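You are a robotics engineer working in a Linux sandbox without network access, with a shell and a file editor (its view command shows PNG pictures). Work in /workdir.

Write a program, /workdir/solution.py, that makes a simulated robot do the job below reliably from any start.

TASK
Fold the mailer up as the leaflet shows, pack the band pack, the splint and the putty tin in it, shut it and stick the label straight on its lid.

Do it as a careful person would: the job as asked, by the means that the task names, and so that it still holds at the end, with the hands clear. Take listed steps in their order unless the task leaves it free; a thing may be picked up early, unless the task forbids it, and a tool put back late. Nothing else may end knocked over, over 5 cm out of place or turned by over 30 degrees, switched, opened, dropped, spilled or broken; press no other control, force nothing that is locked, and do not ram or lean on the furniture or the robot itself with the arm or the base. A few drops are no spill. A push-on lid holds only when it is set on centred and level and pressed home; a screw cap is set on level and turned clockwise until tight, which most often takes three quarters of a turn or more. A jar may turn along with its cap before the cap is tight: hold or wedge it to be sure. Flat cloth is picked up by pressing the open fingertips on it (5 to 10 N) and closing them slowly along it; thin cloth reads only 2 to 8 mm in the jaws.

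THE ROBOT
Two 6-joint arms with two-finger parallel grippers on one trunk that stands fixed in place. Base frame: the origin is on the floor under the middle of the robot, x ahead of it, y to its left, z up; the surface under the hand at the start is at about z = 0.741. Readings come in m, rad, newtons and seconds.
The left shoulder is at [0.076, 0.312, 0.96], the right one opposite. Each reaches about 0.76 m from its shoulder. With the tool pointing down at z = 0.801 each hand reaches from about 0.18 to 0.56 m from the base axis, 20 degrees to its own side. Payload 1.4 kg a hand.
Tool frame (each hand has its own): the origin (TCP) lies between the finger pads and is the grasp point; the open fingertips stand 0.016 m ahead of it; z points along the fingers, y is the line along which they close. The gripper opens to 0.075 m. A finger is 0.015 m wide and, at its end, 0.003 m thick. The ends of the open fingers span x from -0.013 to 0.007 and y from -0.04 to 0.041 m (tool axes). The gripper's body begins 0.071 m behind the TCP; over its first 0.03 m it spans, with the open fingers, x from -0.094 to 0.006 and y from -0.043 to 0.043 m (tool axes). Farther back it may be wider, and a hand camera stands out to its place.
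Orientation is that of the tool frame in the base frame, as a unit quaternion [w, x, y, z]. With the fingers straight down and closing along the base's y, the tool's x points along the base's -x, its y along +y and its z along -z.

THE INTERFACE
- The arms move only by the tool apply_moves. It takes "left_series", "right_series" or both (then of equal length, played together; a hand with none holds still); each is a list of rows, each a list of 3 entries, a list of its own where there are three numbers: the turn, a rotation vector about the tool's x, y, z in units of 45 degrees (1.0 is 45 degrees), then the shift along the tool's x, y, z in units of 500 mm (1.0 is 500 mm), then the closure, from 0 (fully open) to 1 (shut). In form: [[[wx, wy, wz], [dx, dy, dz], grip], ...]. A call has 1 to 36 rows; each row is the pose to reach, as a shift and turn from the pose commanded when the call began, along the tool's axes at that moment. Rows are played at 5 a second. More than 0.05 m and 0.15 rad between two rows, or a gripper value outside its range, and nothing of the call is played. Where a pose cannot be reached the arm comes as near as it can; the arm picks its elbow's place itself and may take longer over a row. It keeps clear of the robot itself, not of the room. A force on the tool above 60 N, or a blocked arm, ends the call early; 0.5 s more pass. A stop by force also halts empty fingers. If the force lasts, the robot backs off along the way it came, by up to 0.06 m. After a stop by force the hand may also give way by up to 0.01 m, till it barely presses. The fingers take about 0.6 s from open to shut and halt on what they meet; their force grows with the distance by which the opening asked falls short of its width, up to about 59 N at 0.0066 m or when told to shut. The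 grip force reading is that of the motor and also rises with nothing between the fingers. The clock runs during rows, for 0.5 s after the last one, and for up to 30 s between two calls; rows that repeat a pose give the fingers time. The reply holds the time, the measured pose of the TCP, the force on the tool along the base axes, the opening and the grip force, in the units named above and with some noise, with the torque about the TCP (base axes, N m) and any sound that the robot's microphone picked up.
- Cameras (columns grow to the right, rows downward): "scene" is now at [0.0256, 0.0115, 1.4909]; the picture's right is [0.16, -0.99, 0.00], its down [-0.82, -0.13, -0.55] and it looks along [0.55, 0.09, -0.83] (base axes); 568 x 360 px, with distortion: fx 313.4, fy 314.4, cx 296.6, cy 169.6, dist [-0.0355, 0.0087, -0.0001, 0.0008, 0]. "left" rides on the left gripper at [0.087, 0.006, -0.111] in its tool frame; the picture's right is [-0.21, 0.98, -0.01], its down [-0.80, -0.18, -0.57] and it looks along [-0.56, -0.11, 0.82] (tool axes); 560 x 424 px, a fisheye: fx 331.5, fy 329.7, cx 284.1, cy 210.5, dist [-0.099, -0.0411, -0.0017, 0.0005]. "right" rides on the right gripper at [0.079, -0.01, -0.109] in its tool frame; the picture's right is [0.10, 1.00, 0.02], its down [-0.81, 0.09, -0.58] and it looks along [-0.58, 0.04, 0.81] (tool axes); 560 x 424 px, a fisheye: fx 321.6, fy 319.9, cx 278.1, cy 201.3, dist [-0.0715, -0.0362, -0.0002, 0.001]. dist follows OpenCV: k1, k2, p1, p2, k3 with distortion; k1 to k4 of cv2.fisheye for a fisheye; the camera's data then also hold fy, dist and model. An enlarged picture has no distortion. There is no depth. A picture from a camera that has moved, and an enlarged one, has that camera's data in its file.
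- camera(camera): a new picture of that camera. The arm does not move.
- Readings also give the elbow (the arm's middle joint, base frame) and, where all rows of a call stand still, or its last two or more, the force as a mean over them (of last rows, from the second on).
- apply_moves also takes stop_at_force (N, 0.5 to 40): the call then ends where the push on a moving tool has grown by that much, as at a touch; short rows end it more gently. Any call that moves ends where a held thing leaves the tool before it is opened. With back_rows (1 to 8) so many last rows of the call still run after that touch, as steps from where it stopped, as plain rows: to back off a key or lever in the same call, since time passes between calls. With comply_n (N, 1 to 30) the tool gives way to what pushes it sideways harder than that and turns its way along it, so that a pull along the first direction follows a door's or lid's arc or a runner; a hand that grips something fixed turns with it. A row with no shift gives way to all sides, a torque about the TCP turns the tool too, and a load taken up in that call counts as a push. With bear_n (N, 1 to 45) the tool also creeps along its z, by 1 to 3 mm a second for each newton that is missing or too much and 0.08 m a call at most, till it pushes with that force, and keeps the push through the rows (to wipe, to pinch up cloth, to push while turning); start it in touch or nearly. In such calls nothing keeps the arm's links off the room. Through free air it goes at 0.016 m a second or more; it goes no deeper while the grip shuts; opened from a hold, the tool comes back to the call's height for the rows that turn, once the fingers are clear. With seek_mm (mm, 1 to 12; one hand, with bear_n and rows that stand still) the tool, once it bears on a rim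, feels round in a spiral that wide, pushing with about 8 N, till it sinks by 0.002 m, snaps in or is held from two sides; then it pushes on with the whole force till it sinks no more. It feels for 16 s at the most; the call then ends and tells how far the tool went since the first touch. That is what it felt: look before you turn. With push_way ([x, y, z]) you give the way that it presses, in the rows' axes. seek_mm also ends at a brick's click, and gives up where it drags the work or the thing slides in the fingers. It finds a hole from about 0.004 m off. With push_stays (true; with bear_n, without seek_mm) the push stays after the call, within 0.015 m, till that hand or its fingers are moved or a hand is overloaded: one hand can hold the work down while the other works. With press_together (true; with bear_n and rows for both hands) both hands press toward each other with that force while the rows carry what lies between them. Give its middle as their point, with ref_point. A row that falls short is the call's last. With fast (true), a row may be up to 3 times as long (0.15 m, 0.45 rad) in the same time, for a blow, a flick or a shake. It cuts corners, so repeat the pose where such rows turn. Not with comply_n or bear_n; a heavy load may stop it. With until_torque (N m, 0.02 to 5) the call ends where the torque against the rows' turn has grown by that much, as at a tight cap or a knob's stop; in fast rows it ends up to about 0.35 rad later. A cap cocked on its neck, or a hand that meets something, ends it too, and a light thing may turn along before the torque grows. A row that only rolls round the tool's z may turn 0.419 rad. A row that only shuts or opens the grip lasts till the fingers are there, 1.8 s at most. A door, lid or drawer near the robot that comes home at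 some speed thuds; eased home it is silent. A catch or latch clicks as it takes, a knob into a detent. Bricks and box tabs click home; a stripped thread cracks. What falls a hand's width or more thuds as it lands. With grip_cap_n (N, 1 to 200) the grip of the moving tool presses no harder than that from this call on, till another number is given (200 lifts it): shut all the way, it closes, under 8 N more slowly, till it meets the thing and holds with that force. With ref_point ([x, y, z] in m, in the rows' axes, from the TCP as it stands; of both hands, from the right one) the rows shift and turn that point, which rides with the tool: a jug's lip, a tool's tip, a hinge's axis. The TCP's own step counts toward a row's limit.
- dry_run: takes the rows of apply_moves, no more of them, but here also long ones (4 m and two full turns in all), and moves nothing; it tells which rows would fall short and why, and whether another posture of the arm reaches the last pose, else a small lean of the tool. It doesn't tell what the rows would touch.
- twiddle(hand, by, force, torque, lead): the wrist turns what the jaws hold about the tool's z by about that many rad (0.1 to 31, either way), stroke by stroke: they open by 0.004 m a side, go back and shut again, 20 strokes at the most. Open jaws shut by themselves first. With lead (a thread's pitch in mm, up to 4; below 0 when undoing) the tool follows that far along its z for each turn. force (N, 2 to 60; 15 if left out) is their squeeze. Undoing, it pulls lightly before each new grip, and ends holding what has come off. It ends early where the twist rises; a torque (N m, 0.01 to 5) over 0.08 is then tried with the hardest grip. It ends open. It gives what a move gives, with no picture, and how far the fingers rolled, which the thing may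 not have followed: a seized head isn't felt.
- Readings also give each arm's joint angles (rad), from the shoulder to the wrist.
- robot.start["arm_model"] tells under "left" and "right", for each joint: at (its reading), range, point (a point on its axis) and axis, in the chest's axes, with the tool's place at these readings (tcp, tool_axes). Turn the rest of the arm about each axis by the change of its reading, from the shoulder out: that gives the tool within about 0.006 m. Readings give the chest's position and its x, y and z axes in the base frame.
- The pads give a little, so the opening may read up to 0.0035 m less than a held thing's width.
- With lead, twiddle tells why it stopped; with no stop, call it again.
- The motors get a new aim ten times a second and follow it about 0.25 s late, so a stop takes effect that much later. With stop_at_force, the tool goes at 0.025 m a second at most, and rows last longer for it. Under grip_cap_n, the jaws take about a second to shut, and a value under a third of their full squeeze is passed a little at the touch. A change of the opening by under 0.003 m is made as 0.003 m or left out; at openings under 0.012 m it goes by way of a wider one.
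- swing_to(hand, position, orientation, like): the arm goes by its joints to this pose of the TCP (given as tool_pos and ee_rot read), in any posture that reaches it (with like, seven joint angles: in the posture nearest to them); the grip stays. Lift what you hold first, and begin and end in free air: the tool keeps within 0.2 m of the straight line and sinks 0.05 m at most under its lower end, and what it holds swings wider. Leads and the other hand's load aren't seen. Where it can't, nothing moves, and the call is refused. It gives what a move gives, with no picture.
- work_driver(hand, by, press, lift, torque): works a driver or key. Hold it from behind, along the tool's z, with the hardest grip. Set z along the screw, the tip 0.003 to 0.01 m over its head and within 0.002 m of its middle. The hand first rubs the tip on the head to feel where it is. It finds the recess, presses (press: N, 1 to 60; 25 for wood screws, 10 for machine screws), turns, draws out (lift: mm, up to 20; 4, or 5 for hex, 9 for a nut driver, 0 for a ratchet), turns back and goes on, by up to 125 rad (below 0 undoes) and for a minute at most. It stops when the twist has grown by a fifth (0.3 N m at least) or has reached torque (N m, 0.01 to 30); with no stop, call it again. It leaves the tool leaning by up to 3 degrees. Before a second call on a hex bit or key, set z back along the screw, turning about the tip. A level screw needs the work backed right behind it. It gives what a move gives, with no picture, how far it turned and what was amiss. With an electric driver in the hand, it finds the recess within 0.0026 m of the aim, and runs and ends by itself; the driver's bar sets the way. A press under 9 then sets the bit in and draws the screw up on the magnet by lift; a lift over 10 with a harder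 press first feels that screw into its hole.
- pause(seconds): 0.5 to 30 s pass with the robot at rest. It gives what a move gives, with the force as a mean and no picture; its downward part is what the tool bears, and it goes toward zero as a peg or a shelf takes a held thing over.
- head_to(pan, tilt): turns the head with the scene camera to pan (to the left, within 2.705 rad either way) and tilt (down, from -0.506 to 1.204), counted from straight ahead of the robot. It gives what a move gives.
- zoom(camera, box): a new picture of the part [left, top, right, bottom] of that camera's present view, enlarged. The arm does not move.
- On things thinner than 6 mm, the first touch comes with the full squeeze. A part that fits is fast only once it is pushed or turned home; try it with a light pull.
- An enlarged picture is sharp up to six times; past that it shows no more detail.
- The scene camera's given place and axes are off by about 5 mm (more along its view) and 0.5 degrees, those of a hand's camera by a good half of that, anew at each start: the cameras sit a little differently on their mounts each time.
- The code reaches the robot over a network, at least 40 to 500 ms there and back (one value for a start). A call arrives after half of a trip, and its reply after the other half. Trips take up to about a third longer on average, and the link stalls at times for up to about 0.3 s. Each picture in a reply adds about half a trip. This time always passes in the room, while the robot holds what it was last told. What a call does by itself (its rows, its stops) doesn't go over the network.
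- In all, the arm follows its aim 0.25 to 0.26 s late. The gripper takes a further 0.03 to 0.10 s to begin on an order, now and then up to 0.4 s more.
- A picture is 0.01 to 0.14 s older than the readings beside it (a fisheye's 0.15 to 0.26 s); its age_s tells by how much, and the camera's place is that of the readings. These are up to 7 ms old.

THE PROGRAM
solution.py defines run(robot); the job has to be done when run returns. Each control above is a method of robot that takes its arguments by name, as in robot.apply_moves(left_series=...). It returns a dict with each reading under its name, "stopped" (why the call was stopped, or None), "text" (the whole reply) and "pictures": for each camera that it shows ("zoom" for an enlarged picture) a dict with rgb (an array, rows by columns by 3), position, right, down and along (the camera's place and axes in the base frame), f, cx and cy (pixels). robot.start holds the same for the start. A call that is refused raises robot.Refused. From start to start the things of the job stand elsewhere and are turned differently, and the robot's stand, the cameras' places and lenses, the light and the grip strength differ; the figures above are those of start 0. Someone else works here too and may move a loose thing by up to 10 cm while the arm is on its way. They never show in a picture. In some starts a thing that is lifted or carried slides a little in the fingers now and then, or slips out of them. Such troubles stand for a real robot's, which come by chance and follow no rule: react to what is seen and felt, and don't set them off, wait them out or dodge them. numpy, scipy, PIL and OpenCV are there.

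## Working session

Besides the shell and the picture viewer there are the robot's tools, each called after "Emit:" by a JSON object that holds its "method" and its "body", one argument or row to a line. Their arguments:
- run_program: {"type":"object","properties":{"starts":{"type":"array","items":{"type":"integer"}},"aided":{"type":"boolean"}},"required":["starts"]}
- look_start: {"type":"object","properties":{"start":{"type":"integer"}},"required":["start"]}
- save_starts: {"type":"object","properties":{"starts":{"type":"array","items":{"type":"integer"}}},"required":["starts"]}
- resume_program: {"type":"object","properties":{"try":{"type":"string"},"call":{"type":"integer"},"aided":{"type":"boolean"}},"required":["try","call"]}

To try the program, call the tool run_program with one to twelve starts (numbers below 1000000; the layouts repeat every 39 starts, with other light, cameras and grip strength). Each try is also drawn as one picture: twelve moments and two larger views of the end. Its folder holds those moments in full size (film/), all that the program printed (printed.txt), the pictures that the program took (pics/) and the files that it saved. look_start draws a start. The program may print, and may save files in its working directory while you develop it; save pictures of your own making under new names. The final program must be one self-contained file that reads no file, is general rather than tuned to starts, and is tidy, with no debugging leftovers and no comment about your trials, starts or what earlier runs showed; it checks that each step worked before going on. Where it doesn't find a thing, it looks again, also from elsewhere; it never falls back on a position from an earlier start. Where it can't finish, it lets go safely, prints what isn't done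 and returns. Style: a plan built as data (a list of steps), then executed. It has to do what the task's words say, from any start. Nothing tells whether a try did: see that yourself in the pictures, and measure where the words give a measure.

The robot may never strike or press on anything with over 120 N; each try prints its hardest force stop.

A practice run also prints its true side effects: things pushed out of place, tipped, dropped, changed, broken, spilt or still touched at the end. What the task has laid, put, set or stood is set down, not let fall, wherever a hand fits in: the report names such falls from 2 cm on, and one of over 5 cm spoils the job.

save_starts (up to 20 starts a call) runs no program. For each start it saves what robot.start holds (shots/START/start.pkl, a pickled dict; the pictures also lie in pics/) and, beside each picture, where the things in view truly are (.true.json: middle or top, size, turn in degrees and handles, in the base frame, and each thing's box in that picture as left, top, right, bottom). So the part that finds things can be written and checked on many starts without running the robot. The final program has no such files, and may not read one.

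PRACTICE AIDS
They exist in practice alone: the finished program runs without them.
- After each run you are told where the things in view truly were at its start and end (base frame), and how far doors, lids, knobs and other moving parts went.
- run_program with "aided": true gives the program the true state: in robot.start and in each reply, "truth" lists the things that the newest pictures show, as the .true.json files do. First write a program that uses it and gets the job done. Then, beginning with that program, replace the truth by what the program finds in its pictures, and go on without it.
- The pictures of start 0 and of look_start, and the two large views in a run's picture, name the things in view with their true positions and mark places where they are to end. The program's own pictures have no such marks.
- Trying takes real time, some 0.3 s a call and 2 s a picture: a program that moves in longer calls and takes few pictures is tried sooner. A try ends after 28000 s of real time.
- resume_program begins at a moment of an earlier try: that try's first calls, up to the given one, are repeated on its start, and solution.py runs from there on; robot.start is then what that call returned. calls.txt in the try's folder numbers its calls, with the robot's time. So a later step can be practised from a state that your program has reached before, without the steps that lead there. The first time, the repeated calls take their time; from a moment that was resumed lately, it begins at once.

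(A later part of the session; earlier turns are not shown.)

```bash
cd /workdir && cat > tmp/col.py <<'E'
import sys,json,glob,cv2,numpy as np
def hues(rgb): return np.log(rgb + 6) @ np.array([(1, 0, 1 / 3), (-1, 1, 1 / 3), (0, -1, 1 / 3)], np.float32)
R=[]
for d in sorted(glob.glob('shots/*'),key=lambda d:int(d[6:])):
    T={t['name']:t for t in json.load(open(d+'/pics/000_scene.true.json'))['things']};h=hues(cv2.imread(d+'/pics/000_scene.png')[...,::-1].astype(np.float32))
    st=np.hypot(h[...,0],h[...,1]);an=np.degrees(np.arctan2(h[...,1],h[...,0]));row=[int(d[6:])]
    l,t,r,b=T['mailer']['box'] if 'mailer' in T else (0,0,1,1);row+=[np.percentile(-h[t:b,l:r,0],70)]
    tb=[]
    for n,(lo,hi) in (('splint',(20,90)),('band pack',(100,150)),('putty tin',(-30,45))):
        if n not in T: row+=[np.nan]*2;continue
        l,t,r,b=T[n]['box'];s,a=st[t:b+1,l:r+1].ravel(),an[t:b+1,l:r+1].ravel();s=s*((a>lo)&(a<hi));k=np.argsort(-s)[:10];row+=[s[k].min(),np.median(a[k])]
        p=h[max(0,t-12):b+12,max(0,l-12):r+12].reshape(-1,3);tb.append(p[p[:,0]+p[:,1]>.1])
    m=np.median(np.vstack(tb),0);row+=[np.hypot(*m[:2]),np.degrees(np.arctan2(m[1],m[0])),np.exp(m[2])];R.append(row)
R=np.array(R);np.set_printoptions(suppress=True,precision=2,linewidth=150)
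print('st teal | splint s a | band s a | tin s a | table s a bright')
print(R[np.argsort(R[:,2])][:16]);print(np.nanpercentile(R,[0,5,25,50,75,95,100],axis=0));print(R[np.argsort(-R[:,8])][:6])
E
python3 tmp/col.py
```

```text
Traceback (most recent call last):
  File "/workdir/tmp/col.py", line 11, in <module>
    l,t,r,b=T[n]['box'];s,a=st[t:b+1,l:r+1].ravel(),an[t:b+1,l:r+1].ravel();s=s*((a>lo)&(a<hi));k=np.argsort(-s)[:10];row+=[s[k].min(),np.median(a[k])]
            ~~~~^^^^^^^
KeyError: 'box'
```

```bash
cd /workdir && sed -i "s/\['things'\]}/['things'] if 'box' in t}/" tmp/col.py && python3 tmp/col.py
```

```text
st teal | splint s a | band s a | tin s a | table s a bright
[[  22.      0.72    0.28   52.34    0.89  125.68    0.92    0.      0.26   77.2   127.46]
 [  34.      0.76    0.37   38.22     nan     nan    1.53   43.36    0.27   52.5   103.84]
 [1000.      0.79    0.46   30.55    0.83  137.61    1.16  -12.13    0.18   41.98  105.43]
 [1011.      0.72    0.52   52.08    0.75  128.11    1.19    4.47    0.29   73.04   99.21]
 [1008.      0.75    0.52   44.73    0.83  126.61    0.82   16.49    0.17   58.64  133.29]
 [   4.      0.63    0.67   54.95    0.83  127.53    0.91   21.42    0.26   63.63  101.93]
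 [1010.      0.65    0.68   51.79    0.67  123.44    0.87   25.31    0.24   50.4   124.71]
 [   7.      0.66    0.75   48.17    0.86  123.93     nan     nan    0.36   63.71   91.82]
 [  37.      0.59    0.78   58.79    1.08  115.28    0.84   -1.32    0.21   44.33   90.63]
 [1016.      0.77    0.79   38.23    0.97  126.34    1.02    0.81    0.23   30.31  116.73]
 [  35.      0.82    0.82   55.76    1.09  125.5     0.87   29.06    0.34   85.94  122.27]
 [  27.      0.56    0.82   61.98    0.99  120.44    1.16   10.53    0.27   40.51  145.74]
 [1002.      0.75    0.83   51.36    1.01  121.19    1.27  -13.56    0.23   64.47  138.07]
 [  15.      0.58    0.84   39.31    0.87  119.65    0.92   -1.04    0.33   59.72   96.86]
 [   5.      0.77    0.84   59.75    1.07  135.97    1.04   27.84    0.24   76.97  111.15]
 [  17.      0.76    0.86   64.45    0.96  121.47    0.99    2.79    0.19   39.93  159.23]]
[[   0.      0.52    0.28   30.55    0.    -32.46    0.74  -13.56    0.17    0.     79.26]
 [   2.95    0.56    0.52   38.23    0.56  106.52    0.82   -8.59    0.18   20.11   90.45]
 [  14.75    0.6     0.85   53.1     0.83  116.16    0.92    0.4     0.22   44.35  104.72]
 [  29.5     0.65    1.03   58.97    0.96  121.2     1.04    5.75    0.27   60.51  116.57]
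 [1004.25    0.72    1.28   65.86    1.09  125.59    1.13   23.22    0.33   69.94  129.55]
 [1016.05    0.77    2.04   73.93    1.29  132.28    1.25   33.27    0.46   82.5   149.94]
 [1019.      0.86    2.3    77.78    1.47  137.61    1.53   43.36    0.54   85.94  176.18]]
[[  39.      0.56    1.45   69.74    1.14  120.45    1.11   34.68    0.54   75.78   96.58]
 [  23.      0.6     1.23   61.      1.19  121.2     1.05   32.44    0.47   84.57   97.71]
 [1009.      0.62    1.03   56.36     nan     nan    1.15   32.59    0.46   64.09  120.69]
 [1012.      0.74    1.34   69.81    1.08  111.08     nan     nan    0.46   74.66  104.86]
 [   3.      0.59    2.18   77.78    0.99  124.29    1.07   28.86    0.41   78.14   86.95]
 [  13.      0.69    1.29   57.78    1.16  115.54    1.08   -3.34    0.39   63.31  118.37]]
```

```bash
cd /workdir && cat > tmp/col.py <<'E'
import sys,json,glob,cv2,numpy as np
def hues(rgb): return np.log(rgb + 6) @ np.array([(1, 0, 1 / 3), (-1, 1, 1 / 3), (0, -1, 1 / 3)], np.float32)
R=[];ims=[]
for d in sorted(glob.glob('shots/*'),key=lambda d:int(d[6:])):
    T={t['name']:t for t in json.load(open(d+'/pics/000_scene.true.json'))['things'] if 'box' in t};im=cv2.imread(d+'/pics/000_scene.png');h=hues(im[...,::-1].astype(np.float32))
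    row=[int(d[6:])];tb=[]
    for n in ('splint','band pack','putty tin'):
        if n in T: l,t,r,b=T[n]['box'];p=h[max(0,t-12):b+12,max(0,l-12):r+12].reshape(-1,3);tb.append(p[p[:,0]+p[:,1]>.1])
    m=np.median(np.vstack(tb),0);h=h-m
    st=np.hypot(h[...,0],h[...,1]);an=np.degrees(np.arctan2(h[...,1],h[...,0]))
    for n,(lo,hi) in (('splint',(10,100)),('band pack',(100,180)),('putty tin',(-60,45))):
        if n not in T: row+=[np.nan]*3;continue
        l,t,r,b=T[n]['box'];s,a=st[t:b+1,l:r+1].ravel(),an[t:b+1,l:r+1].ravel();s=s*((a>lo)&(a<hi));k=np.argsort(-s)[:10 if n!='putty tin' else 80];row+=[s[k].min(),*np.percentile(a[k],(20,80))]
    R.append(row)
    if 'splint' in T: l,t,r,b=T['splint']['box'];ims.append((row[1],cv2.putText(cv2.resize(cv2.getRectSubPix(im,(44,44),((l+r)/2,(t+b)/2)),(110,110)),d[6:],(0,10),0,.4,(0,255,255))))
R=np.array(R);np.set_printoptions(suppress=True,precision=2,linewidth=150)
print(R[np.argsort(R[:,1])][:10]);print(np.nanpercentile(R,[0,5,25,50,75,95,100],axis=0))
ims.sort(key=lambda e:e[0]);cv2.imwrite('tmp/m.png',np.hstack([i for _,i in ims[:9]]))
E
python3 tmp/col.py; cat tools/surv.py
```

```text
[[  34.      0.   -121.12   17.14     nan     nan     nan    0.95   34.84   39.43]
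 [  22.      0.     -8.02   18.85    0.73  139.23  142.43    0.    -57.85  -14.22]
 [1011.      0.28   27.27   38.9     0.63  133.2   150.99    1.    -10.7    -8.53]
 [1000.      0.29   17.39   33.2     0.86  148.04  151.42    0.78  -20.42  -17.38]
 [1008.      0.36   37.99   42.27    0.78  137.17  137.86    0.59    5.61    8.44]
 [   4.      0.41   46.39   52.92    0.76  142.56  147.93    0.61    3.34    8.4 ]
 [   7.      0.41   34.13   38.86    0.75  146.47  149.24     nan     nan     nan]
 [1010.      0.44   49.43   53.29    0.61  141.89  144.48    0.37   12.96   19.68]
 [  35.      0.55   37.13   40.15    0.86  138.06  140.54    0.65    1.54    7.2 ]
 [  15.      0.55   17.4    36.66    0.79  136.51  148.37    0.69  -22.89  -19.52]]
[[   0.      0.   -121.12   17.14    0.   -151.21  116.8     0.    -57.85  -23.1 ]
 [   2.95    0.29   17.39   36.31    0.55  109.87  124.9     0.24  -26.53  -20.47]
 [  14.75    0.6    46.21   52.8     0.74  126.7   133.71    0.59  -15.87  -10.53]
 [  29.5     0.77   57.73   60.92    0.89  133.18  139.85    0.69   -7.69   -2.81]
 [1004.25    0.91   68.98   71.91    0.96  139.75  147.43    0.78    1.47    8.25]
 [1016.05    1.71   72.99   75.41    1.14  146.21  151.12    0.96   14.14   20.79]
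 [1019.      2.08   78.07   79.72    1.4   148.04  155.66    1.08   34.84   39.43]]
import sys,glob,json;sys.path.insert(0,'/workdir/tools')
from fake import *
from solution import *
from builtins import print
def load(f):
    p=json.load(open(f[:-3]+'json'));p['rgb']=cv2.imread(f)[...,::-1].copy();return p
if __name__=='__main__':
  ims=[]
  for d in sorted(glob.glob('/workdir/runs/'+sys.argv[1])):
    st=int(d.split('start')[1]);f=Fake(st%39);f.start['pictures']['scene']=p=load(sorted(glob.glob(d+'/pics/*scene.png'))[1]);b=Bench(Rig(f));S.TRUTH.update(f.truth);S.log=lambda *a:0
    try: find_blank(b)
    except Trouble as e: print(st,e);continue
    v=b.eyes.whole;h=b.mailer[2,3];im=p['rgb'][...,::-1].copy()
    def dots(P,c):
        for u in v.project(P).reshape(-1,2): cv2.circle(im,tuple(int(k) for k in u),1,c,-1)
    L=spot_label(v,h,b.table_hue);known=[apply(b.mailer,p[3]) for p in PANELS.values()];s=''
    if L is not None: known.append(box_points(L@FEEDER_FOOT,FEEDER));s+=estr(L,f.truth['label'])
    for n in ITEMS:
        q=next(spot_item(v,n,h),None);t=f.truth[n];s+=f" {n[:4]}{None if q is None else (q[:2]-t['centre'][:2])*1e3}";known.append(box_points(level(*t['centre'][:2],h,t['yaw']*DEG),t['size']))
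    lf=standing_things(v,h,known);dots(lf[::10],(0,0,255));dots(np.array([(b.edge[0]+b.edge[1]*y,y,h) for y in np.linspace(-.6,.6,40)]),(0,255,255));dots(apply(b.mailer,RIM[::4]),(255,0,255))
    E=pickle.load(open('/workdir/tools/edges.pkl','rb'));E[0][st%39]=b.edge;E[1][st%39]=lf;pickle.dump(E,open('/workdir/tools/edges.pkl','wb')) if st<39 else 0
    print(st,'leaf',*((lf.min(0)[:2]*1e3,lf.max(0)[:2]*1e3) if len(lf) else ()),'edge %.3f %.2f'%b.edge);ims.append(cv2.resize(im[:300,30:540],None,fx=.72,fy=.72,interpolation=cv2.INTER_AREA))
  ims+=[ims[0]*0]*(-len(ims)%4);cv2.imwrite('/workdir/tmp/m.jpg',np.vstack([np.hstack(ims[k:k+4]) for k in range(0,len(ims),4)]))
```

View /workdir/tmp/m.png

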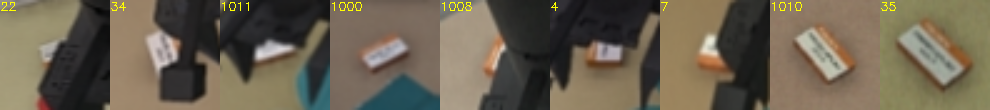

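```bash
cd /workdir && cat > tmp/col2.py <<'E'
import sys,re;sys.path.insert(0,'/workdir/tools')
from surv import *
old=S.print_of
def new(name,hue,d=float(sys.argv[1])):
    (low, high, least), angle = ITEMS[name][1], np.arctan2(hue[..., 1], hue[..., 0]) / DEG
    st=np.hypot(hue[..., 0], hue[..., 1]);warm=st[hue[...,0]+hue[...,1]>.15]
    return (angle > low) & (angle < high) & (st > min(least,np.median(warm)+d))
seen=set();tot=np.zeros((2,2),int)
for d in sorted(glob.glob('/workdir/runs/*'),key=lambda d:-int(d.split('/')[-1].split('_')[0])):
    st=int(d.split('start')[1])
    if st in seen or not os.path.exists(d+'/log.txt'): continue
    L=open(d+'/log.txt').read().split('STEP')
    if len(L)<2 or 'BLANK' not in L[1]: continue
    h=int(re.search(r'BLANK \[\S+ \S+ (\d+)',L[1])[1])*MM
    P={n:np.array([int(x),int(y)])*MM for n,x,y in re.findall(r'ITEM (\w+ ?\w+) \[(\S+) (\S+)',L[1])}
    if st==327:P['splint']=np.array([.568,.254])
    F=[f for f in sorted(glob.glob(d+'/pics/0[01]*.png')) if ('scene' in f or 'zoom' in f) and '000' not in f[-14:]]
    if not F: continue
    seen.add(st)
    for f in F:
        v=View(load(f))
        for n in P:
            r=[]
            for k,fn in enumerate((old,new)):
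                S.print_of=fn;c=[math.dist(s[:2],P[n])<.05 for s in spot_item(v,n,h)];tot[k]+=any(c),len(c)-sum(c);r.append((any(c),len(c)-sum(c)))
            if r[1][1]>r[0][1] or r[0][0]>r[1][0]: print(d[14:],f[-13:-4],n,r,[(s[:2]*1e3).astype(int).tolist() for s in spot_item(v,n,h)][:3],{k[:2]:(p*1e3).astype(int).tolist() for k,p in P.items() if k!='band pack'})
print(len(seen),tot)
E
python3 tmp/col2.py 0.25 2>&1 | tail -32 | cut -c1-170
```

```text
143_start222 009_scene splint [(False, 0), (True, 1)] [[328, 371], [269, -180]] {'sp': [307, 378], 'pu': [250, -198]}
143_start222 011_scene splint [(False, 0), (True, 1)] [[255, -198], [328, 370]] {'sp': [307, 378], 'pu': [250, -198]}
143_start222 013_scene splint [(False, 0), (True, 1)] [[328, 371], [233, -205]] {'sp': [307, 378], 'pu': [250, -198]}
143_start222 016_scene splint [(False, 0), (True, 1)] [[328, 371], [241, -204]] {'sp': [307, 378], 'pu': [250, -198]}
135_start46 006_scene splint [(True, 0), (True, 2)] [[487, 354], [552, 263], [605, 266]] {'sp': [499, 355], 'pu': [567, 269]}
135_start46 007_scene splint [(True, 0), (True, 2)] [[487, 355], [555, 258], [606, 284]] {'sp': [499, 355], 'pu': [567, 269]}
135_start46 009_scene splint [(True, 0), (True, 1)] [[487, 354], [573, 260]] {'sp': [499, 355], 'pu': [567, 269]}
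135_start46 011_scene splint [(True, 0), (True, 1)] [[487, 354], [553, 262]] {'sp': [499, 355], 'pu': [567, 269]}
135_start46 013_scene splint [(True, 0), (True, 1)] [[487, 355], [561, 260]] {'sp': [499, 355], 'pu': [567, 269]}
135_start46 015_scene splint [(True, 0), (True, 1)] [[487, 354], [570, 263]] {'sp': [499, 355], 'pu': [567, 269]}
120_start39 006_scene splint [(True, 0), (False, 0)] [] {'sp': [501, 374], 'pu': [493, -276]}
120_start39 007_scene splint [(True, 0), (False, 0)] [] {'sp': [501, 374], 'pu': [493, -276]}
120_start39 009_scene splint [(True, 0), (False, 0)] [] {'sp': [501, 374], 'pu': [493, -276]}
120_start39 011_scene splint [(True, 0), (False, 0)] [] {'sp': [501, 374], 'pu': [493, -276]}
120_start39 013_scene splint [(True, 0), (False, 0)] [] {'sp': [501, 374], 'pu': [493, -276]}
120_start39 015_scene splint [(True, 0), (False, 0)] [] {'sp': [501, 374], 'pu': [493, -276]}
114_start13 006_scene splint [(True, 0), (True, 5)] [[408, -566], [216, 326], [491, -476]] {'sp': [227, 354], 'pu': [527, 381]}
114_start13 007_scene splint [(True, 0), (True, 4)] [[218, 327], [656, -529], [385, -472]] {'sp': [227, 354], 'pu': [527, 381]}
114_start13 009_scene splint [(True, 0), (True, 5)] [[539, -572], [215, 325], [492, -474]] {'sp': [227, 354], 'pu': [527, 381]}
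114_start13 011_scene splint [(True, 0), (True, 5)] [[219, 328], [494, -473], [471, -605]] {'sp': [227, 354], 'pu': [527, 381]}
114_start13 013_scene splint [(True, 0), (True, 4)] [[217, 327], [466, -598], [395, -480]] {'sp': [227, 354], 'pu': [527, 381]}
114_start13 015_scene splint [(True, 0), (True, 5)] [[218, 328], [547, -569], [721, -432]] {'sp': [227, 354], 'pu': [527, 381]}
114_start36 006_scene splint [(False, 1), (True, 6)] [[404, 392], [471, 33], [529, 8]] {'sp': [449, 410], 'pu': [334, -193]}
114_start36 007_scene splint [(False, 2), (False, 5)] [[392, 432], [379, 344], [272, -153]] {'sp': [449, 410], 'pu': [334, -193]}
114_start36 009_scene splint [(True, 2), (False, 5)] [[867, -104], [695, -217], [387, 639]] {'sp': [449, 410], 'pu': [334, -193]}
114_start36 011_scene splint [(False, 1), (False, 6)] [[657, -140], [377, 485], [394, 641]] {'sp': [449, 410], 'pu': [334, -193]}
114_start36 013_scene splint [(False, 2), (False, 7)] [[386, 351], [851, -116], [675, -223]] {'sp': [449, 410], 'pu': [334, -193]}
114_start36 018_scene splint [(False, 2), (False, 5)] [[404, 374], [197, -56], [398, 432]] {'sp': [449, 410], 'pu': [334, -193]}
114_start1 /016_zoom splint [(False, 1), (False, 2)] [[523, 307], [565, 310]] {'sp': [417, 249], 'pu': [538, 315]}
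114_start20 /014_zoom splint [(True, 1), (True, 2)] [[449, 277], [527, 346], [541, 356]] {'sp': [457, 278], 'pu': [541, 354]}
73 [[1750   73]
 [1831  166]]
```

```bash
cd /workdir && grep -ho '"name": "\(splint\|band pack\|putty tin\)"[^}]*"tilt": [0-9]*' shots/*/pics/000_scene.true.json | sed 's/, "centre.*"tilt"//' | sort | uniq -c; grep -h "ITEM" runs/*/log.txt | grep -o "tilt [0-9]*" | sort | uniq -c; cat src/pack.py
```

```text
     60 "name": "band pack": 0
     60 "name": "putty tin": 0
     60 "name": "splint": 0
    503 tilt 0
      1 tilt 22
      1 tilt 24


# ---------------------------------------------------------------- packing

GRIP_TILTS = np.arange(-24, 57, 8)


def turned(place, *degrees):
    return place @ pose(rot(np.outer(degrees, EZ) * DEG))


def gripping(name, places, opening, high=0, **more):
    """A stop with the fingers across a thing's width, for some places (mailer's frame); the first is liked best."""
    turns = rot(np.outer((0, 180), EZ) * DEG)[:, None] @ rot(np.outer(GRIP_TILTS, -EY) * DEG) @ axes(-EZ, -EX)
    poses = (places[:, None] @ touch((0, 0, 4), EZ, turns=turns.reshape(-1, 3, 3)).poses).reshape(-1, 4, 4)
    tilts = np.resize(GRIP_TILTS, len(poses))
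    costs = ((tilts - 20) / 60) ** 2 + 0.4 * (np.arange(len(poses)) >= 2 * len(GRIP_TILTS))
    return Stop(pose(None, high * MM * EZ) @ poses, costs, closure=closure_for(opening), grasps=tilts,
                **{"without": (name,), **more})


def free_grips(bench, name):
    """The turns of a thing's place at which both fingers come down clear of its neighbours, and how wide they open."""
    item = bench.items[name]
    places = turned(item.place, *(range(0, 180, 15) if name == TIN else (0, -8, 8)))
    from_others = distances(*(cloud for other, cloud in bench.things.items() if other in ITEMS and other != name))
    for wide in np.minimum(75, item.size[1] / MM + np.array([28, 16])):
        prints = np.array([(x, s * (wide / 2 + y), 0) for x in (-14, 0, 14) for s in (-1, 1) for y in (0, 9)]) * MM
        free = from_others[cells(apply(places, prints))].min(1) > 6 * MM
        if free.any():
            return inverse(bench.mailer) @ places[free], wide
    raise Trouble(f"the fingers have no room beside the {name}")


def carrying(bench, name, places, spare, high):
    """Stops that lift a thing so high, set it down at one of the places and let go by so many mm."""
    (here, wide), width = free_grips(bench, name), bench.items[name].size[1] / MM
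    loose = min(75, width + spare)
    return [gripping(name, here, wide, 60), gripping(name, here, wide), gripping(name, here, width, high),
            gripping(name, places, width, high, swing=170), gripping(name, places, width, 24),
            gripping(name, places, width, speed=0.03, without=tuple(ITEMS)), gripping(name, places, loose, without=tuple(ITEMS)),
            gripping(name, places, loose, 24, speed=0.04), gripping(name, places, loose, 85)]


def hooking(bench, name, hand):
    """Stops that draw the nearer end of a far thing toward the shoulder, which turns it lengthwise to the arm."""
    item = bench.items[name]
    here, toward = inverse(bench.mailer) @ item.place, unit(apply(inverse(item.place), ARM_BASE[hand]) * (1, 1, 0))
    way = toward if name == TIN else unit(toward + np.sign(toward) * EY)
    start = -0.05 * way if name == TIN else np.sign(toward) * (item.size * (0.3, -0.5, 0) - 0.024 * EY) - 0.006 * toward
    return [touch(apply(here, start + way * pull * MM) / MM + high * EZ, EZ, near(2, -EZ, 70), without=(name,), speed=0.05)
            for pull, high in ((0, 45), (0, 5), (45, 5), (85, 5), (75, 45))]


def seats(bench, name):
    """Where a thing may lie in the box: the cartons at its ends, clear of the wings, and the tin between them.

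    A carton goes in with its outer edge raised, which keeps the thick part of the finger off the side wall.
    """
    edges = {}
    for other, item in bench.items.items():
        if other not in (name, TIN) and other in bench.achieved:
            x = (inverse(bench.mailer) @ item.place)[0, 3]
            edges[np.sign(x)] = x - np.sign(x) * item.size[1] / 2
    if name == TIN:
        return [turned(level((edges.get(-1, -0.03) + edges.get(1, 0.03)) / 2, 0.008, CARD, 0), 90, 75, 105)]
    width = bench.items[name].size[1]
    return [about((s * (0.078 - width), 0, CARD), -s * 14 * DEG * EY) @ turned(level(s * (0.078 - width / 2), 0.005, CARD, 0), 90)
            for s in (1, -1) if s not in edges]


def is_inside(bench, name):
    x, y, _ = (inverse(bench.mailer) @ bench.items[name].place)[:3, 3]
    return abs(x) < 0.08 and abs(y) < 0.04


def loose_items(bench):
    return [name for name in ITEMS if name not in bench.achieved]


def free_spots(bench, name, mailer, needed):
    """Places in easy reach where a thing is out of the way of the work on a mailer at this pose."""
    place = bench.items[name].place
    shoulder = ARM_BASE[nearer_hands(place)[0]]
    taken = [cloud for other, cloud in bench.things.items() if other != name]
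    taken += [apply(bench.mailer @ T, PANEL_POINTS[panel]) for panel, T in folded(bench.angles).items() if panel]
    room, reach = distances(*taken, *needed), np.linalg.norm((GRID - shoulder)[..., :2], axis=2)
    from_work = distances(box_points(mailer @ pose(None, HUB), (0.56, 0.4, 0.01)))
    liking = np.minimum(room, 0.11) + 0.5 * np.minimum(from_work, 0.12) - 0.3 * np.abs(reach - 0.36)
    liking -= 0.05 * np.linalg.norm((GRID - place[:3, 3])[..., :2], axis=2)
    liking[(room < 0.06) | (bench.inland(GRID) < 0.07) | (GRID[..., 0] < 0.28) | (np.abs(GRID[..., 1]) > 0.55)] = -np.inf
    for _ in range(3):
        spot = GRID.reshape(-1, 3)[liking.argmax()]
        if np.isfinite(liking.max()):
            yield turned(inverse(bench.mailer) @ level(*spot[:2], bench.mailer[2, 3], 0), 0, -30, 30, -60, 60, 90)
        liking[np.linalg.norm(GRID - spot, axis=2) < 0.06] = -np.inf


def nearer_hands(place):
    return HANDS if place[1, 3] > 0 else HANDS[::-1]


def plan_carrying(bench, name, choices, spare, high):
    for hand in nearer_hands(bench.items[name].place):
        with contextlib.suppress(Trouble):
            return bench.plan(hand, *(carrying(bench, name, places, spare, high) for places in choices))
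    return None


def carry(bench, name, stroke):
    """Plays a carrying stroke, feeling by the jaws' opening whether the thing is still between them."""
    hand, rig, arm, item = stroke.hand, bench.rig, bench.arms[stroke.hand], bench.items[name]

    def feel():
        if abs(arm.opening - item.size[1]) > 9 * MM:
            raise Trouble(f"the {name} is not between the fingers")

    held = Stroke(hand, [replace(stop, closure=1) for stop in stroke.stops], stroke.poses)
    bench.begin(stroke)
    if has_moved(bench, hand, name):
        raise Trouble(f"the {name} has been moved")
    bench.play(stroke[1:2])
    bench.home_in(hand, stroke.poses[1], 1.5 * MM)
    if np.linalg.norm(bench.short_of(stroke[:2])) > 7 * MM:
        raise Trouble(f"the fingers do not get down beside the {name}")
    rig.grip(hand, 1, grip_cap_n=5)
    feel()
    bench.play(held[2:3])
    feel()
    arm.load = 0.04
    del bench.things[name]
    try:
        bench.play(bench.begin(held[3:5]))
    except Trouble:
        bench.play(bench.begin(held[2:0:-1]))
        raise
    finally:
        bench.put(name, replace(item, place=stroke.poses[5] @ inverse(stroke.poses[1]) @ item.place))
    feel()
    bench.home_in(hand, stroke.poses[4])
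    stroke.poses[5:] = pose(None, apply(arm.aim, TIP) - apply(stroke.poses[4], TIP)) @ stroke.poses[5:]
    bench.play(held[5:6])
    rig.release(hand, stroke.stops[6].closure)
    arm.load = 0.0
    bench.play(stroke[7:])


def hook(bench, name):
    hand = nearer_hands(bench.items[name].place)[0]
    bench.play(bench.begin(bench.plan(hand, hooking(bench, name, hand))))


def set_aside(bench, name, mailer, needed=()):
    """Lays a thing, or else one that crowds it, on a free spot; if it is out of the hands' reach, draws it nearer."""
    apart = {other: distances(bench.things[name])[cells(bench.things[other])].min() for other in loose_items(bench)}
    for thing in [name] + [other for other in apart if other != name and apart[other] < 0.03]:
        for places in free_spots(bench, thing, mailer, needed):
            if stroke := plan_carrying(bench, thing, [places], 28, 40):
                return carry(bench, thing, stroke)
    return hook(bench, name)


def have_in_view(bench, attempt, name):
    """Makes sure that the standing lid does not hide a thing from the head camera."""
    item, view = bench.items[name], bench.eyes.whole
    card, thing = view.project(apply(bench.mailer, raised_points(bench.angles))), view.project(box_points(item.place, item.size))
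    if not is_inside(bench, name) and np.linalg.norm(card[:, None] - thing, axis=2).min() < 3:
        raise Trouble(f"the lid hides the {name}")


def pack(bench, attempt, name):
    if not is_inside(bench, name):
        stroke = plan_carrying(bench, name, seats(bench, name), 7, 92)
        if not stroke:
            return set_aside(bench, name, bench.mailer)
        carry(bench, name, stroke)
        bench.step_back()
        find_mailer(bench)
        find_item(bench, name)
    if is_inside(bench, name):
        bench.achieved.add(name)
    return None
```

```bash
cd /workdir && cp solution.py tmp/sol154.py && python3 - <<'E'
import sys;sys.path.insert(0,'tools')
from ed import *
cut('src/survey.py','def print_of','def near_edge','''def print_of(name, hue):
    """Where a picture has the colour of a thing's print. In a pale picture, a weaker colour will do."""
    (low, high, least), angle = ITEMS[name][1], np.arctan2(hue[..., 1], hue[..., 0]) / DEG
    least = min(least, math.hypot(*ground_hue(hue)[:2]) + 0.27)
    return (angle > low) & (angle < high) & (np.hypot(hue[..., 0], hue[..., 1]) > least)


''')
cut('src/survey.py','def table_hue','def print_of','''def ground_hue(hue):
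    """The commonest of the warm and fairly bright hues, which is the table's."""
    seen = hue[::3, ::3].reshape(-1, 3)
    warm = (seen[:, 0] + seen[:, 1] > 0.1) & (seen[:, 2] > np.percentile(seen[:, 2], 30))
    return np.median(seen[warm] if warm.any() else seen, 0)


def table_hue(view, height):
    return ground_hue(hues(sample(view.rgb, view.project(GRID[90:170, 90:310] + height * EZ))))


''')
E
cat tools/ed.py; sed -n '/^def spot_item/,/^def fit_item/p' src/survey.py > /dev/null; sh b.sh; cat > tmp/col3.py <<'E'
import sys,re;sys.path.insert(0,'/workdir/tools')
from surv import *
def cands(view,name,height):
    hue=hues(view.rgb);g=ground_hue(hue)
    points = view.on_plane(np.moveaxis(np.indices(view.size), 0, -1).swapaxes(0, 1), height + 0.015)
    near_by = (np.hypot(points[..., 0], points[..., 1]) < 0.95) & (points[..., 0] > 0.15) & (np.abs(points[..., 1]) < 0.65)
    for part in blobs(closed(print_of(name, hue) & near_by, 5), 8):
        spot = points[part].mean(0)
        pixel = math.dist(spot, view.pose[:3, 3]) / view.focal[0]
        width = 2 * pixel * cv2.distanceTransform(binary_fill_holes(part).astype(np.uint8), cv2.DIST_L2, 5).max()
        if .5e-4 < part.sum() * pixel ** 2 < 5e-3 and (width > 0.034) == (name == TIN):
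            d=np.linalg.norm(points-spot,axis=2);blue=view.rgb.min(-1)+6
            yield spot,np.percentile(blue[d<.035],93)/np.percentile(blue[(d>.06)&(d<.1)],75),part.sum()*pixel**2*1e6
seen=set();R=[]
for d in sorted(glob.glob('/workdir/runs/*'),key=lambda d:-int(d.split('/')[-1].split('_')[0])):
    st=int(d.split('start')[1])
    if st in seen or not os.path.exists(d+'/log.txt'): continue
    L=open(d+'/log.txt').read().split('STEP')
    if len(L)<2 or 'BLANK' not in L[1]: continue
    h=int(re.search(r'BLANK \[\S+ \S+ (\d+)',L[1])[1])*MM
    P={n:np.array([int(x)-int(a),int(y)-int(b)])*MM for n,x,y,a,b in re.findall(r'ITEM (\w+ ?\w+) \[(\S+) (\S+) .*?err\[(\S+) (\S+)\]',L[1])}
    if st==327:P['splint']=np.array([.568,.254])
    F=[f for f in sorted(glob.glob(d+'/pics/0[01]*.png')) if ('7_scene' in f or 'zoom' in f) and '000' not in f[-14:]]
    if not F: continue
    seen.add(st)
    for f in F:
        v=View(load(f))
        for n in P:
            if n!=TIN: R+=[(f,n,math.dist(s[:2],P[n])<.05,w,a,s) for s,w,a in cands(v,n,h)]
pickle.dump(R,open('/workdir/tmp/R.pkl','wb'));np.set_printoptions(formatter=None,precision=2)
for n in ('splint','band pack'):
  for ok in (1,0):
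    W=np.array([r[3:5] for r in R if r[1]==n and r[2]==ok]).reshape(-1,2);print(n,ok,len(W),*([np.percentile(W,[0,1,5,50,95,99,100],axis=0).T.round(2).tolist()] if len(W) else []))
print([(r[0][14:],r[1],round(float(r[3]),2)) for r in sorted([r for r in R if r[2]],key=lambda r:r[3])[:6]])
print([(r[0][14:],r[1],round(float(r[3]),2),(r[5][:2]*1e3).astype(int).tolist()) for r in sorted([r for r in R if not r[2]],key=lambda r:-r[3])[:10]])
E
python3 tmp/col3.py 2>&1 | tail
```

```text
def sub(f,*pairs):
    f='/workdir/'+(f if '/' in f else 'src/'+f);s=open(f).read()
    for a,b in zip(pairs[::2],pairs[1::2]):
        assert a in s,(f,a);s=s.replace(a,b)
    open(f,'w').write(s)
def cut(f,a,b,new):
    f='/workdir/'+(f if '/' in f else 'src/'+f);s=open(f).read();i=s.index(a);j=s.index(b,i) if b else len(s);open(f,'w').write(s[:i]+new+s[j:])
splint 1 305 [[1.12, 1.2, 1.28, 1.64, 2.09, 2.26, 2.41], [51.11, 81.68, 186.72, 1215.98, 2163.15, 2758.04, 3615.67]]
splint 0 62 [[0.32, 0.4, 0.76, 0.96, 1.26, 1.4, 1.44], [51.99, 54.62, 84.22, 312.46, 2237.2, 2797.78, 2997.98]]
band pack 1 259 [[0.84, 0.99, 1.23, 1.62, 2.06, 2.19, 2.24], [63.9, 91.13, 263.47, 1605.98, 2349.75, 2457.96, 2557.83]]
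band pack 0 3 [[1.02, 1.03, 1.08, 1.67, 1.81, 1.83, 1.83], [57.4, 57.98, 60.3, 86.37, 267.09, 283.16, 287.17]]
[('114_start13/pics/008_zoom.png', 'band pack', 0.84), ('120_start52/pics/008_zoom.png', 'band pack', 0.93), ('143_start208/pics/008_zoom.png', 'band pack', 0.98), ('114_start9/pics/008_zoom.png', 'band pack', 0.99), ('143_start215/pics/010_zoom.png', 'band pack', 1.01), ('146_start247/pics/008_zoom.png', 'band pack', 1.02)]
[('146_start265/pics/010_zoom.png', 'band pack', 1.83, [501, -402]), ('150_start311/pics/007_scene.png', 'band pack', 1.67, [457, 296]), ('150_start276/pics/007_scene.png', 'splint', 1.44, [625, -297]), ('154_start316/pics/007_scene.png', 'splint', 1.37, [206, -28]), ('154_start316/pics/007_scene.png', 'splint', 1.29, [771, 177]), ('154_start316/pics/007_scene.png', 'splint', 1.27, [196, 56]), ('114_start20/pics/014_zoom.png', 'splint', 1.04, [541, 357]), ('143_start222/pics/007_scene.png', 'splint', 1.03, [505, -499]), ('143_start218/pics/007_scene.png', 'splint', 1.02, [224, -172]), ('114_start36/pics/007_scene.png', 'splint', 1.02, [301, -456])]
```

```bash
cd /workdir && python3 - <<'E'
import sys;sys.path.insert(0,'tools')
from ed import *
sub('survey.py','''the cartons only have a stripe."""''','''the cartons are white with a stripe."""''',
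'''        if 1e-4 < part.sum() * pixel ** 2 < 5e-3 and (width > 0.034) == (name == TIN):
            yield spot
''','''        if 6e-5 < part.sum() * pixel ** 2 < 5e-3 and (width > 0.034) == (name == TIN):
            apart, white = np.linalg.norm(points - spot, axis=2), view.rgb.min(-1) + 6
            on, around = white[part | (apart < 0.035)], white[part | (np.abs(apart - 0.08) < 0.02)]
            if name == TIN or np.percentile(on, 93) > 1.1 * np.percentile(around, 75):
                yield spot
''')
E
sh b.sh; head -12 runs/154_start316/log.txt | cut -c1-200; python3 -c "
import cv2,numpy as np
d='runs/154_start316/pics/'
ims=[cv2.resize(cv2.imread(d+f),(568,400)) for f in ('007_scene.png','008_zoom.png')]
cv2.imwrite('tmp/m.png',np.hstack(ims))"; grep -h BLANK runs/1[3-5]*/log.txt | sed -E 's/.*dz//; s/ edge.*//' | sort -n | uniq | tr '\n' ' '
```

```text
STEP [0s #0] find the things (0) cpu 1
  BLANK [341 83 751] -80 err[-3 -8] -0.4 dz18.5 edge 0.227 -0.08
  LABEL [600 -116 826] -70 err[-5 -8] -0.2 dz18.4
  ITEM band pack [450 -198 751] 62 err[-6 -7] -0.4 size[83 49 19] [84 49 18] tilt 0 in [296 61 0] 142
  ITEM splint [511 316 751] 17 err[-4 -9] 0.3 size[75 44 19] [76 45 18] tilt 0 in [-201 207 0] 98
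  ITEM putty tin [321 359 751] -5 err[-2 -8] -7.9 size[49 49 18] [51 51 19] tilt 0 in [-275 26 0] 75
STEP [8s #15] gauge the left hand (0) cpu 2
  CAL 30/2.2 6/0.7 4/0.4 1/0.4 2/0.4 1/0.4 1/0.3 1/0.4 2/0.2 2/0.3
  SEEN [58s] [341 83 751] -80 err[-3 -8] -0.4 c[95] 0s |
STEP [58s #47] gauge the right hand (0) cpu 3
  CAL 19/1.4 5/0.6 6/1.0 2/0.2 2/0.2 1/0.3 3/0.2 1/0.2 4/0.3 2/0.1
  SEEN [108s] [341 83 751] -80 err[-3 -8] -0.4 c[95] 0s |
-7.5 -5.4 -3.2 -1.8 -1.7 -1.1 -0.9 -0.8 -0.7 -0.0 0.2 0.4 0.5 0.7 1.3 1.4 1.5 1.6 2.0 2.3 2.4 2.7 2.8 3.3 3.7 3.8 3.9 4.0 4.5 4.6 5.0 5.2 5.6 6.4 6.6 7.1 7.3 7.8 8.2 8.3 8.4 8.9 9.6 9.8 10.0 10.2 10.5 10.9 11.6 12.0 18.5 
```

View /workdir/tmp/m.png

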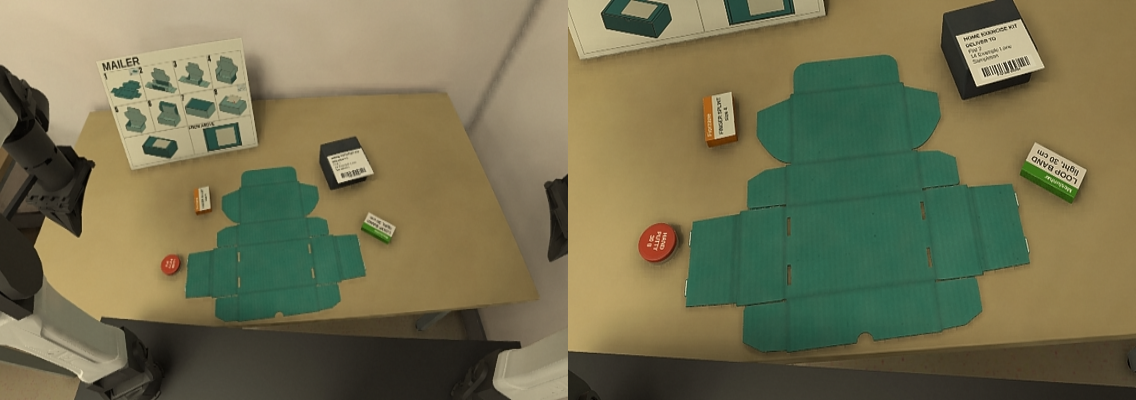

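```bash
cd /workdir && W=200 sh g.sh 154_start316 "stick the label" 30; grep -n "eye" exp/dev.py | head; cat tools/eye.py; ls runs/154_start316/film
```

```text
STEP [1366s #634] stick the label on (0)
 LABEL [600 -117 826] -70 dz18.4
 hanging [418 -9 862] -89.0 43
 44/44 lag[-19 1 1]: r tip[3 -27 83] F[5 -2 0] o0 l tip[-71 -24 64] F[-1 -2 8] o0 tuck=88
 SEEN [404 -4 751] -90 | lid=90
 LABELLED False False
 STUCK [443 -104 169] yaw -90.0 tilt 90 lid 90.4
STEP [1450s #667] stick the label on (1)
 SEEN [404 -4 751] -90 | lid=90
 LABELLED False False
 STUCK [443 -104 169] yaw -90.0 tilt 90 lid 90.4
PRINT Could not stick the label on: the label is not to be seen @stick_label>find_label>search.
STEP [1458s #681] stick the label on (2)
 SEEN [404 -4 751] -90 | lid=90
 LABELLED False False
 STUCK [443 -104 169] yaw -90.0 tilt 90 lid 90.4
PRINT Could not stick the label on: the label is not to be seen @stick_label>find_label>search.
STEP [1467s #698] stick the label on (3)
 SEEN [404 -4 751] -90 | lid=90
 LABELLED False False
 STUCK [443 -104 169] yaw -90.0 tilt 90 lid 90.4
PRINT Could not stick the label on: the label is not to be seen @stick_label>find_label>search.
END [1477s #715] real 2227
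PRINT Not done: stick the label on
81:    d={k:v for k,v in vars(b).items() if k not in('rig','arms','eyes','random','items')};d['items']={n:vars(i) for n,i in b.items.items()}
82:    return dict(bench=d,arms={h:(a.errors,a.mount) for h,a in b.arms.items()},correction=b.eyes.correction,call=NOW[1])
95:    robot.start=r;b=Bench(Rig(robot));vars(b).update(s['bench']);b.items={n:Item(**i) for n,i in b.items.items()};b.eyes.correction=s['correction']
97:    b.eyes.turn(HEAD_POSES[0]);NOW[1]+=s['call']+3;return b
112:def shot(b,p=(0,0,30),w=.16): b.eyes.close_up(apply(b.mailer,np.array(p)*MM),w,w*.7)
175:    EYE.append(dict(tag=tag,call=NOW[1],pic=p,pose=a.at@a.camera_mount(),tool=a.at,mailer=b.mailer,label=b.label,truth=copy.deepcopy({n:TRUTH.get(n) for n in ('label','mailer',*ITEMS)}),**k));pickle.dump(EYE,open('eye.pkl','wb'))
import sys,json,glob,pickle;sys.path[:0]=['tools','.']
from solution import *
from builtins import print
def eyes(pat):
    for f in sorted(glob.glob(f'runs/{pat}*/eye.pkl')):
        for e in pickle.load(open(f,'rb')):
            p=dict(e['pic']);p['rgb']=cv2.imdecode(p['rgb'],1);v=View(p);v.pose=e['pose'];e['run']=f.split('/')[1];yield e,v
if __name__=='__main__':
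    ims=[]
    for e,v in eyes('120'):
        if e['tag'] in ITEMS:
            n=e['tag'];it=e['item'];t=e['truth'][n];s=next(spot_item(v,n,e['mailer'][2,3]),None)
            print(e['run'][9:],n[:4],'true',(t['centre']-it['place'][:3,3])[:2]*1e3,'spot',None if s is None else (s-it['place'][:3,3])[:2]*1e3,end=' | ')
            im=np.clip(v.rgb[...,::-1],0,255).astype('u1').copy()
            for p in v.project(apply(it['place'],rim_of(it['size']*(1,1,0),n==TIN)[0]+it['size']*EZ)): cv2.circle(im,(int(p[0]),int(p[1])),2,(255,0,255),-1)
            ims.append(cv2.resize(im,(224,170),interpolation=cv2.INTER_AREA))
    ims=ims[::3][:12];cv2.imwrite('tmp/m.png',np.vstack([np.hstack(ims[k:k+4]) for k in (0,4,8)]))
00_0s.png
01_42s.png
02_170s.png
03_367s.png
04_712s.png
05_980s.png
06_1362s.png
07_1458s.png
08_1464s.png
09_1468s.png
10_1474s.png
11_1478s.png
```

```bash
cd /workdir && sed -n 165,215p exp/dev.py | cut -c1-260; cat > tools/eye.py <<'E'
"""python3 tools/eye.py RUN[,RUN] FROMCALL [scale] -> tmp/m.png"""
import sys,pickle,cv2,numpy as np,glob
rows=[]
for r in sys.argv[1].split(','):
    E=pickle.load(open(glob.glob(f'/workdir/runs/{r}/**/eye.pkl',recursive=True)[0],'rb'));ims=[]
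    for e in E:
        if e['call']>=int(sys.argv[2]) and e['tag'] not in('band pack','splint','putty tin'):
            s=float(sys.argv[3]) if len(sys.argv)>3 else .5
            im=cv2.resize(cv2.imdecode(e['pic']['rgb'],1)[...,::-1],(int(560*s),int(424*s)),interpolation=cv2.INTER_AREA);ims.append(cv2.putText(im.copy(),f"{r[-3:]} {e['tag']} {e['call']}",(3,12),0,.4,(0,255,255)))
    rows+=ims
c=min(4,len(rows));rows+=[rows[0]*0]*(-len(rows)%c);cv2.imwrite('/workdir/tmp/m.png',np.vstack([np.hstack(rows[i:i+c]) for i in range(0,len(rows),c)]))
E
python3 tools/eye.py 154_start316,154_start320 400; sed -n '635,668p' runs/154_start316/calls.txt | tr '\n' ';' | tr -s ' '
```

```text
BADS=[]
@wrapped(MailerFit,'track')
def _(old,self,mailer,guesses,turns):
    r=old(self,mailer,guesses,turns);A=r[1];T={n:TRUE_ANGLES[n] for n in FRESH}
    e=max([abs(A[n]-T[n]) for n in T if not re.search('top|inner',n)]+[abs(rolled(A,h)-rolled(T,h)) for h in HANDS if h+' top' in T and h+' inner' in T]+[0])
    if e>9 or r[2]<.88 or 20<guesses[-1]['lid']: BADS.append(dict(call=NOW[1],pose=self.view.pose,height=self.height,locked=self.locked,mailer=mailer,guesses=guesses,turns=list(turns),truth=T,e=e));pickle.dump(BADS,open('bads.pkl','wb'))
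    return r
EYE=[]
def hand_shot(b,hand,tag,**k):
    b.rig.wait();r=b.rig.robot.camera(camera=hand);_moved(r);a=b.arms[hand];p=dict(r['pictures'][hand]);p['rgb']=cv2.imencode('.png',p['rgb'])[1]
    EYE.append(dict(tag=tag,call=NOW[1],pic=p,pose=a.at@a.camera_mount(),tool=a.at,mailer=b.mailer,label=b.label,truth=copy.deepcopy({n:TRUTH.get(n) for n in ('label','mailer',*ITEMS)}),**k));pickle.dump(EYE,open('eye.pkl','wb'))
@wrapped(Bench,'begin')
def _(old,b,st):
    r=old(b,st);c=callers(3)
    if c.endswith('stick_label') and len(st.stops)<12: hand_shot(b,st.hand,'label')
    return r
@wrapped(Bench,'home_in')
def _(old,b,hand,*a):
    old(b,hand,*a)
    if callers(3).endswith('stick_label') and b.holds: hand_shot(b,hand,'hanging');shot(b,(0,0,90));t=TRUTH.get('label');log('   hanging',*((np.array(t['centre'])*1e3,t['yaw'],t['tilt']) if t else ()))
@wrapped(None,'has_moved')
def _(old,*a):
    NOW[1]+=1;return old(*a)
LABELS=[]
@wrapped(None,'fit_label')
def _(old,*a):
    LABELS.append(old(*a));return LABELS[-1]
@wrapped(None,'is_labelled')
def _(old,b):
    r=old(b);L=LABELS[-1];log('  LABELLED',r,L is not None and pstr(inverse(b.mailer)@L))
    if TRUTH: t,m=TRUTH['label'],TRUTH['mailer'];log('  STUCK',apply(inverse(level(*m['centre'][:2],b.mailer[2,3],m['yaw']*DEG)),np.array(t['centre']))*1e3,'yaw',t['yaw']-m['yaw'],'tilt',t['tilt'],'lid',TRUE_ANGLES['lid'])
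    return r
@wrapped(Bench,'play')
def _(old,b,*sts,**k):
    old(b,*sts,**k)
    if callers(3).endswith('shut_lid') and TRUTH:
        T=TRUE_ANGLES;log(f"   LID {sts[0].stops[-1].angles['lid']:.0f}: tip{b.tip('left')} box{b.mailer[:3,:3].T@(np.array(TRUTH['mailer']['centre'])-b.mailer[:3,3])*1e3}",*(SHORT[n]+' %.0f'%T[n]+'?'*(n not in FRESH) for n in ('lid','tuck') if n in T))
635 1366.7 s camera;636 1366.9 s zoom;637 1374.2 s apply_moves;638 1375.2 s pause;639 1375.3 s camera;640 1376.8 s apply_moves;641 1377.5 s apply_moves;642 1379.1 s apply_moves;643 1384.0 s apply_moves;644 1388.5 s apply_moves;645 1390.3 s apply_moves;646 1395.0 s apply_moves;647 1399.4 s apply_moves;648 1400.2 s apply_moves;649 1401.0 s apply_moves;650 1401.8 s apply_moves;651 1402.9 s pause;652 1403.0 s camera;653 1403.1 s zoom;654 1406.9 s apply_moves;655 1409.5 s pause;656 1411.0 s apply_moves;657 1412.8 s apply_moves;658 1416.6 s apply_moves;659 1422.9 s apply_moves;660 1429.1 s apply_moves;661 1435.3 s apply_moves;662 1441.5 s apply_moves;663 1445.5 s apply_moves;664 1447.1 s apply_moves;665 1450.5 s apply_moves;666 1450.6 s zoom;667 1450.9 s zoom;668 1451.1 s zoom;
```

View /workdir/tmp/m.png

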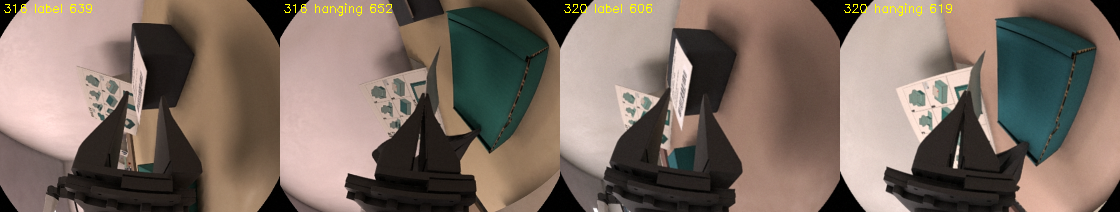

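```bash
cd /workdir && for d in runs/15[04]_*; do if grep -q hanging $d/log.txt; then echo $(basename $d) $(grep -m1 BLANK $d/log.txt | sed -E 's/.*\[[-0-9]+ [-0-9]+ ([0-9]+)\].*dz([-0-9.]+).*/\1 \2/') $(grep -m1 hanging $d/log.txt) $(grep -A1 -m1 hanging $d/log.txt | tail -1 | sed -E 's/.*(r tip[^]]*\]).*(l tip[^]]*\]).*/\1 \2/') $(grep -m1 STUCK $d/log.txt); fi; done; python3 tools/pic.py 154_start316:653 154_start320:620 154_start321:700 cols=3 scale=.7
```

```text
150_start276 751 4.0 hanging [436 32 877] -94.0 43 r tip[-22 -25 83] l tip[-76 -22 64] STUCK [15 2 60] yaw 0.0 tilt 2 lid 91.0
150_start280 741 -7.5 hanging [434 33 870] -87.0 45 r tip[-23 -27 84] l tip[-75 -23 63] STUCK [14 -2 71] yaw 0.0 tilt 2 lid 91.0
150_start296 757 8.9 hanging [430 27 876] -93.0 44 r tip[-22 -28 83] l tip[-75 -23 65] STUCK [11 2 55] yaw -3.0 tilt 2 lid 91.0
150_start298 745 4.6 hanging [420 33 867] -96.0 44 r tip[-24 -27 83] l tip[-75 -23 64] STUCK [16 4 59] yaw -3.0 tilt 2 lid 91.1
150_start308 750 3.7 hanging [426 35 874] -96.0 44 r tip[-24 -26 83] l tip[-76 -23 64] STUCK [17 3 60] yaw -3.0 tilt 2 lid 91.0
150_start309 748 8.3 hanging [422 73 869] -98.0 44 r tip[-23 -25 83] l tip[-75 -23 62] STUCK [15 3 56] yaw -5.0 tilt 2 lid 91.0
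150_start311 759 10.9 hanging [457 61 876] -96.0 44 r tip[-25 -25 83] l tip[-77 -24 63] STUCK [13 3 53] yaw -2.0 tilt 2 lid 91.0
154_start316 751 18.5 hanging [418 -9 862] -89.0 43 r tip[3 -27 83] l tip[-71 -24 64] STUCK [443 -104 169] yaw -90.0 tilt 90 lid 90.4
154_start320 754 7.1 hanging [435 20 875] -95.0 43 r tip[-17 -27 84] l tip[-73 -25 61] STUCK [19 2 57] yaw 0.0 tilt 2 lid 91.1
154_start321 743 2.4 hanging [419 29 868] -90.0 43 r tip[-17 -26 83] l tip[-72 -24 63] STUCK [18 -0 62] yaw 0.0 tilt 2 lid 91.0
154_start323 748 4.5 hanging [425 27 870] -97.0 45 r tip[-16 -26 83] l tip[-71 -23 65]
154_start324 744 9.8 hanging [433 56 860] -89.0 44 r tip[-18 -26 84] l tip[-72 -25 63] STUCK [13 2 54] yaw -3.0 tilt 2 lid 91.1
154_start326 743 2.0 hanging [397 18 870] -90.0 43 r tip[-16 -29 83] l tip[-71 -23 63] STUCK [18 -1 62] yaw 0.0 tilt 2 lid 91.1
154_start333 754 5.0 hanging [405 -6 879] -92.0 43 r tip[-17 -28 86] l tip[-72 -24 63] STUCK [18 -1 59] yaw 0.0 tilt 2 lid 91.0
```

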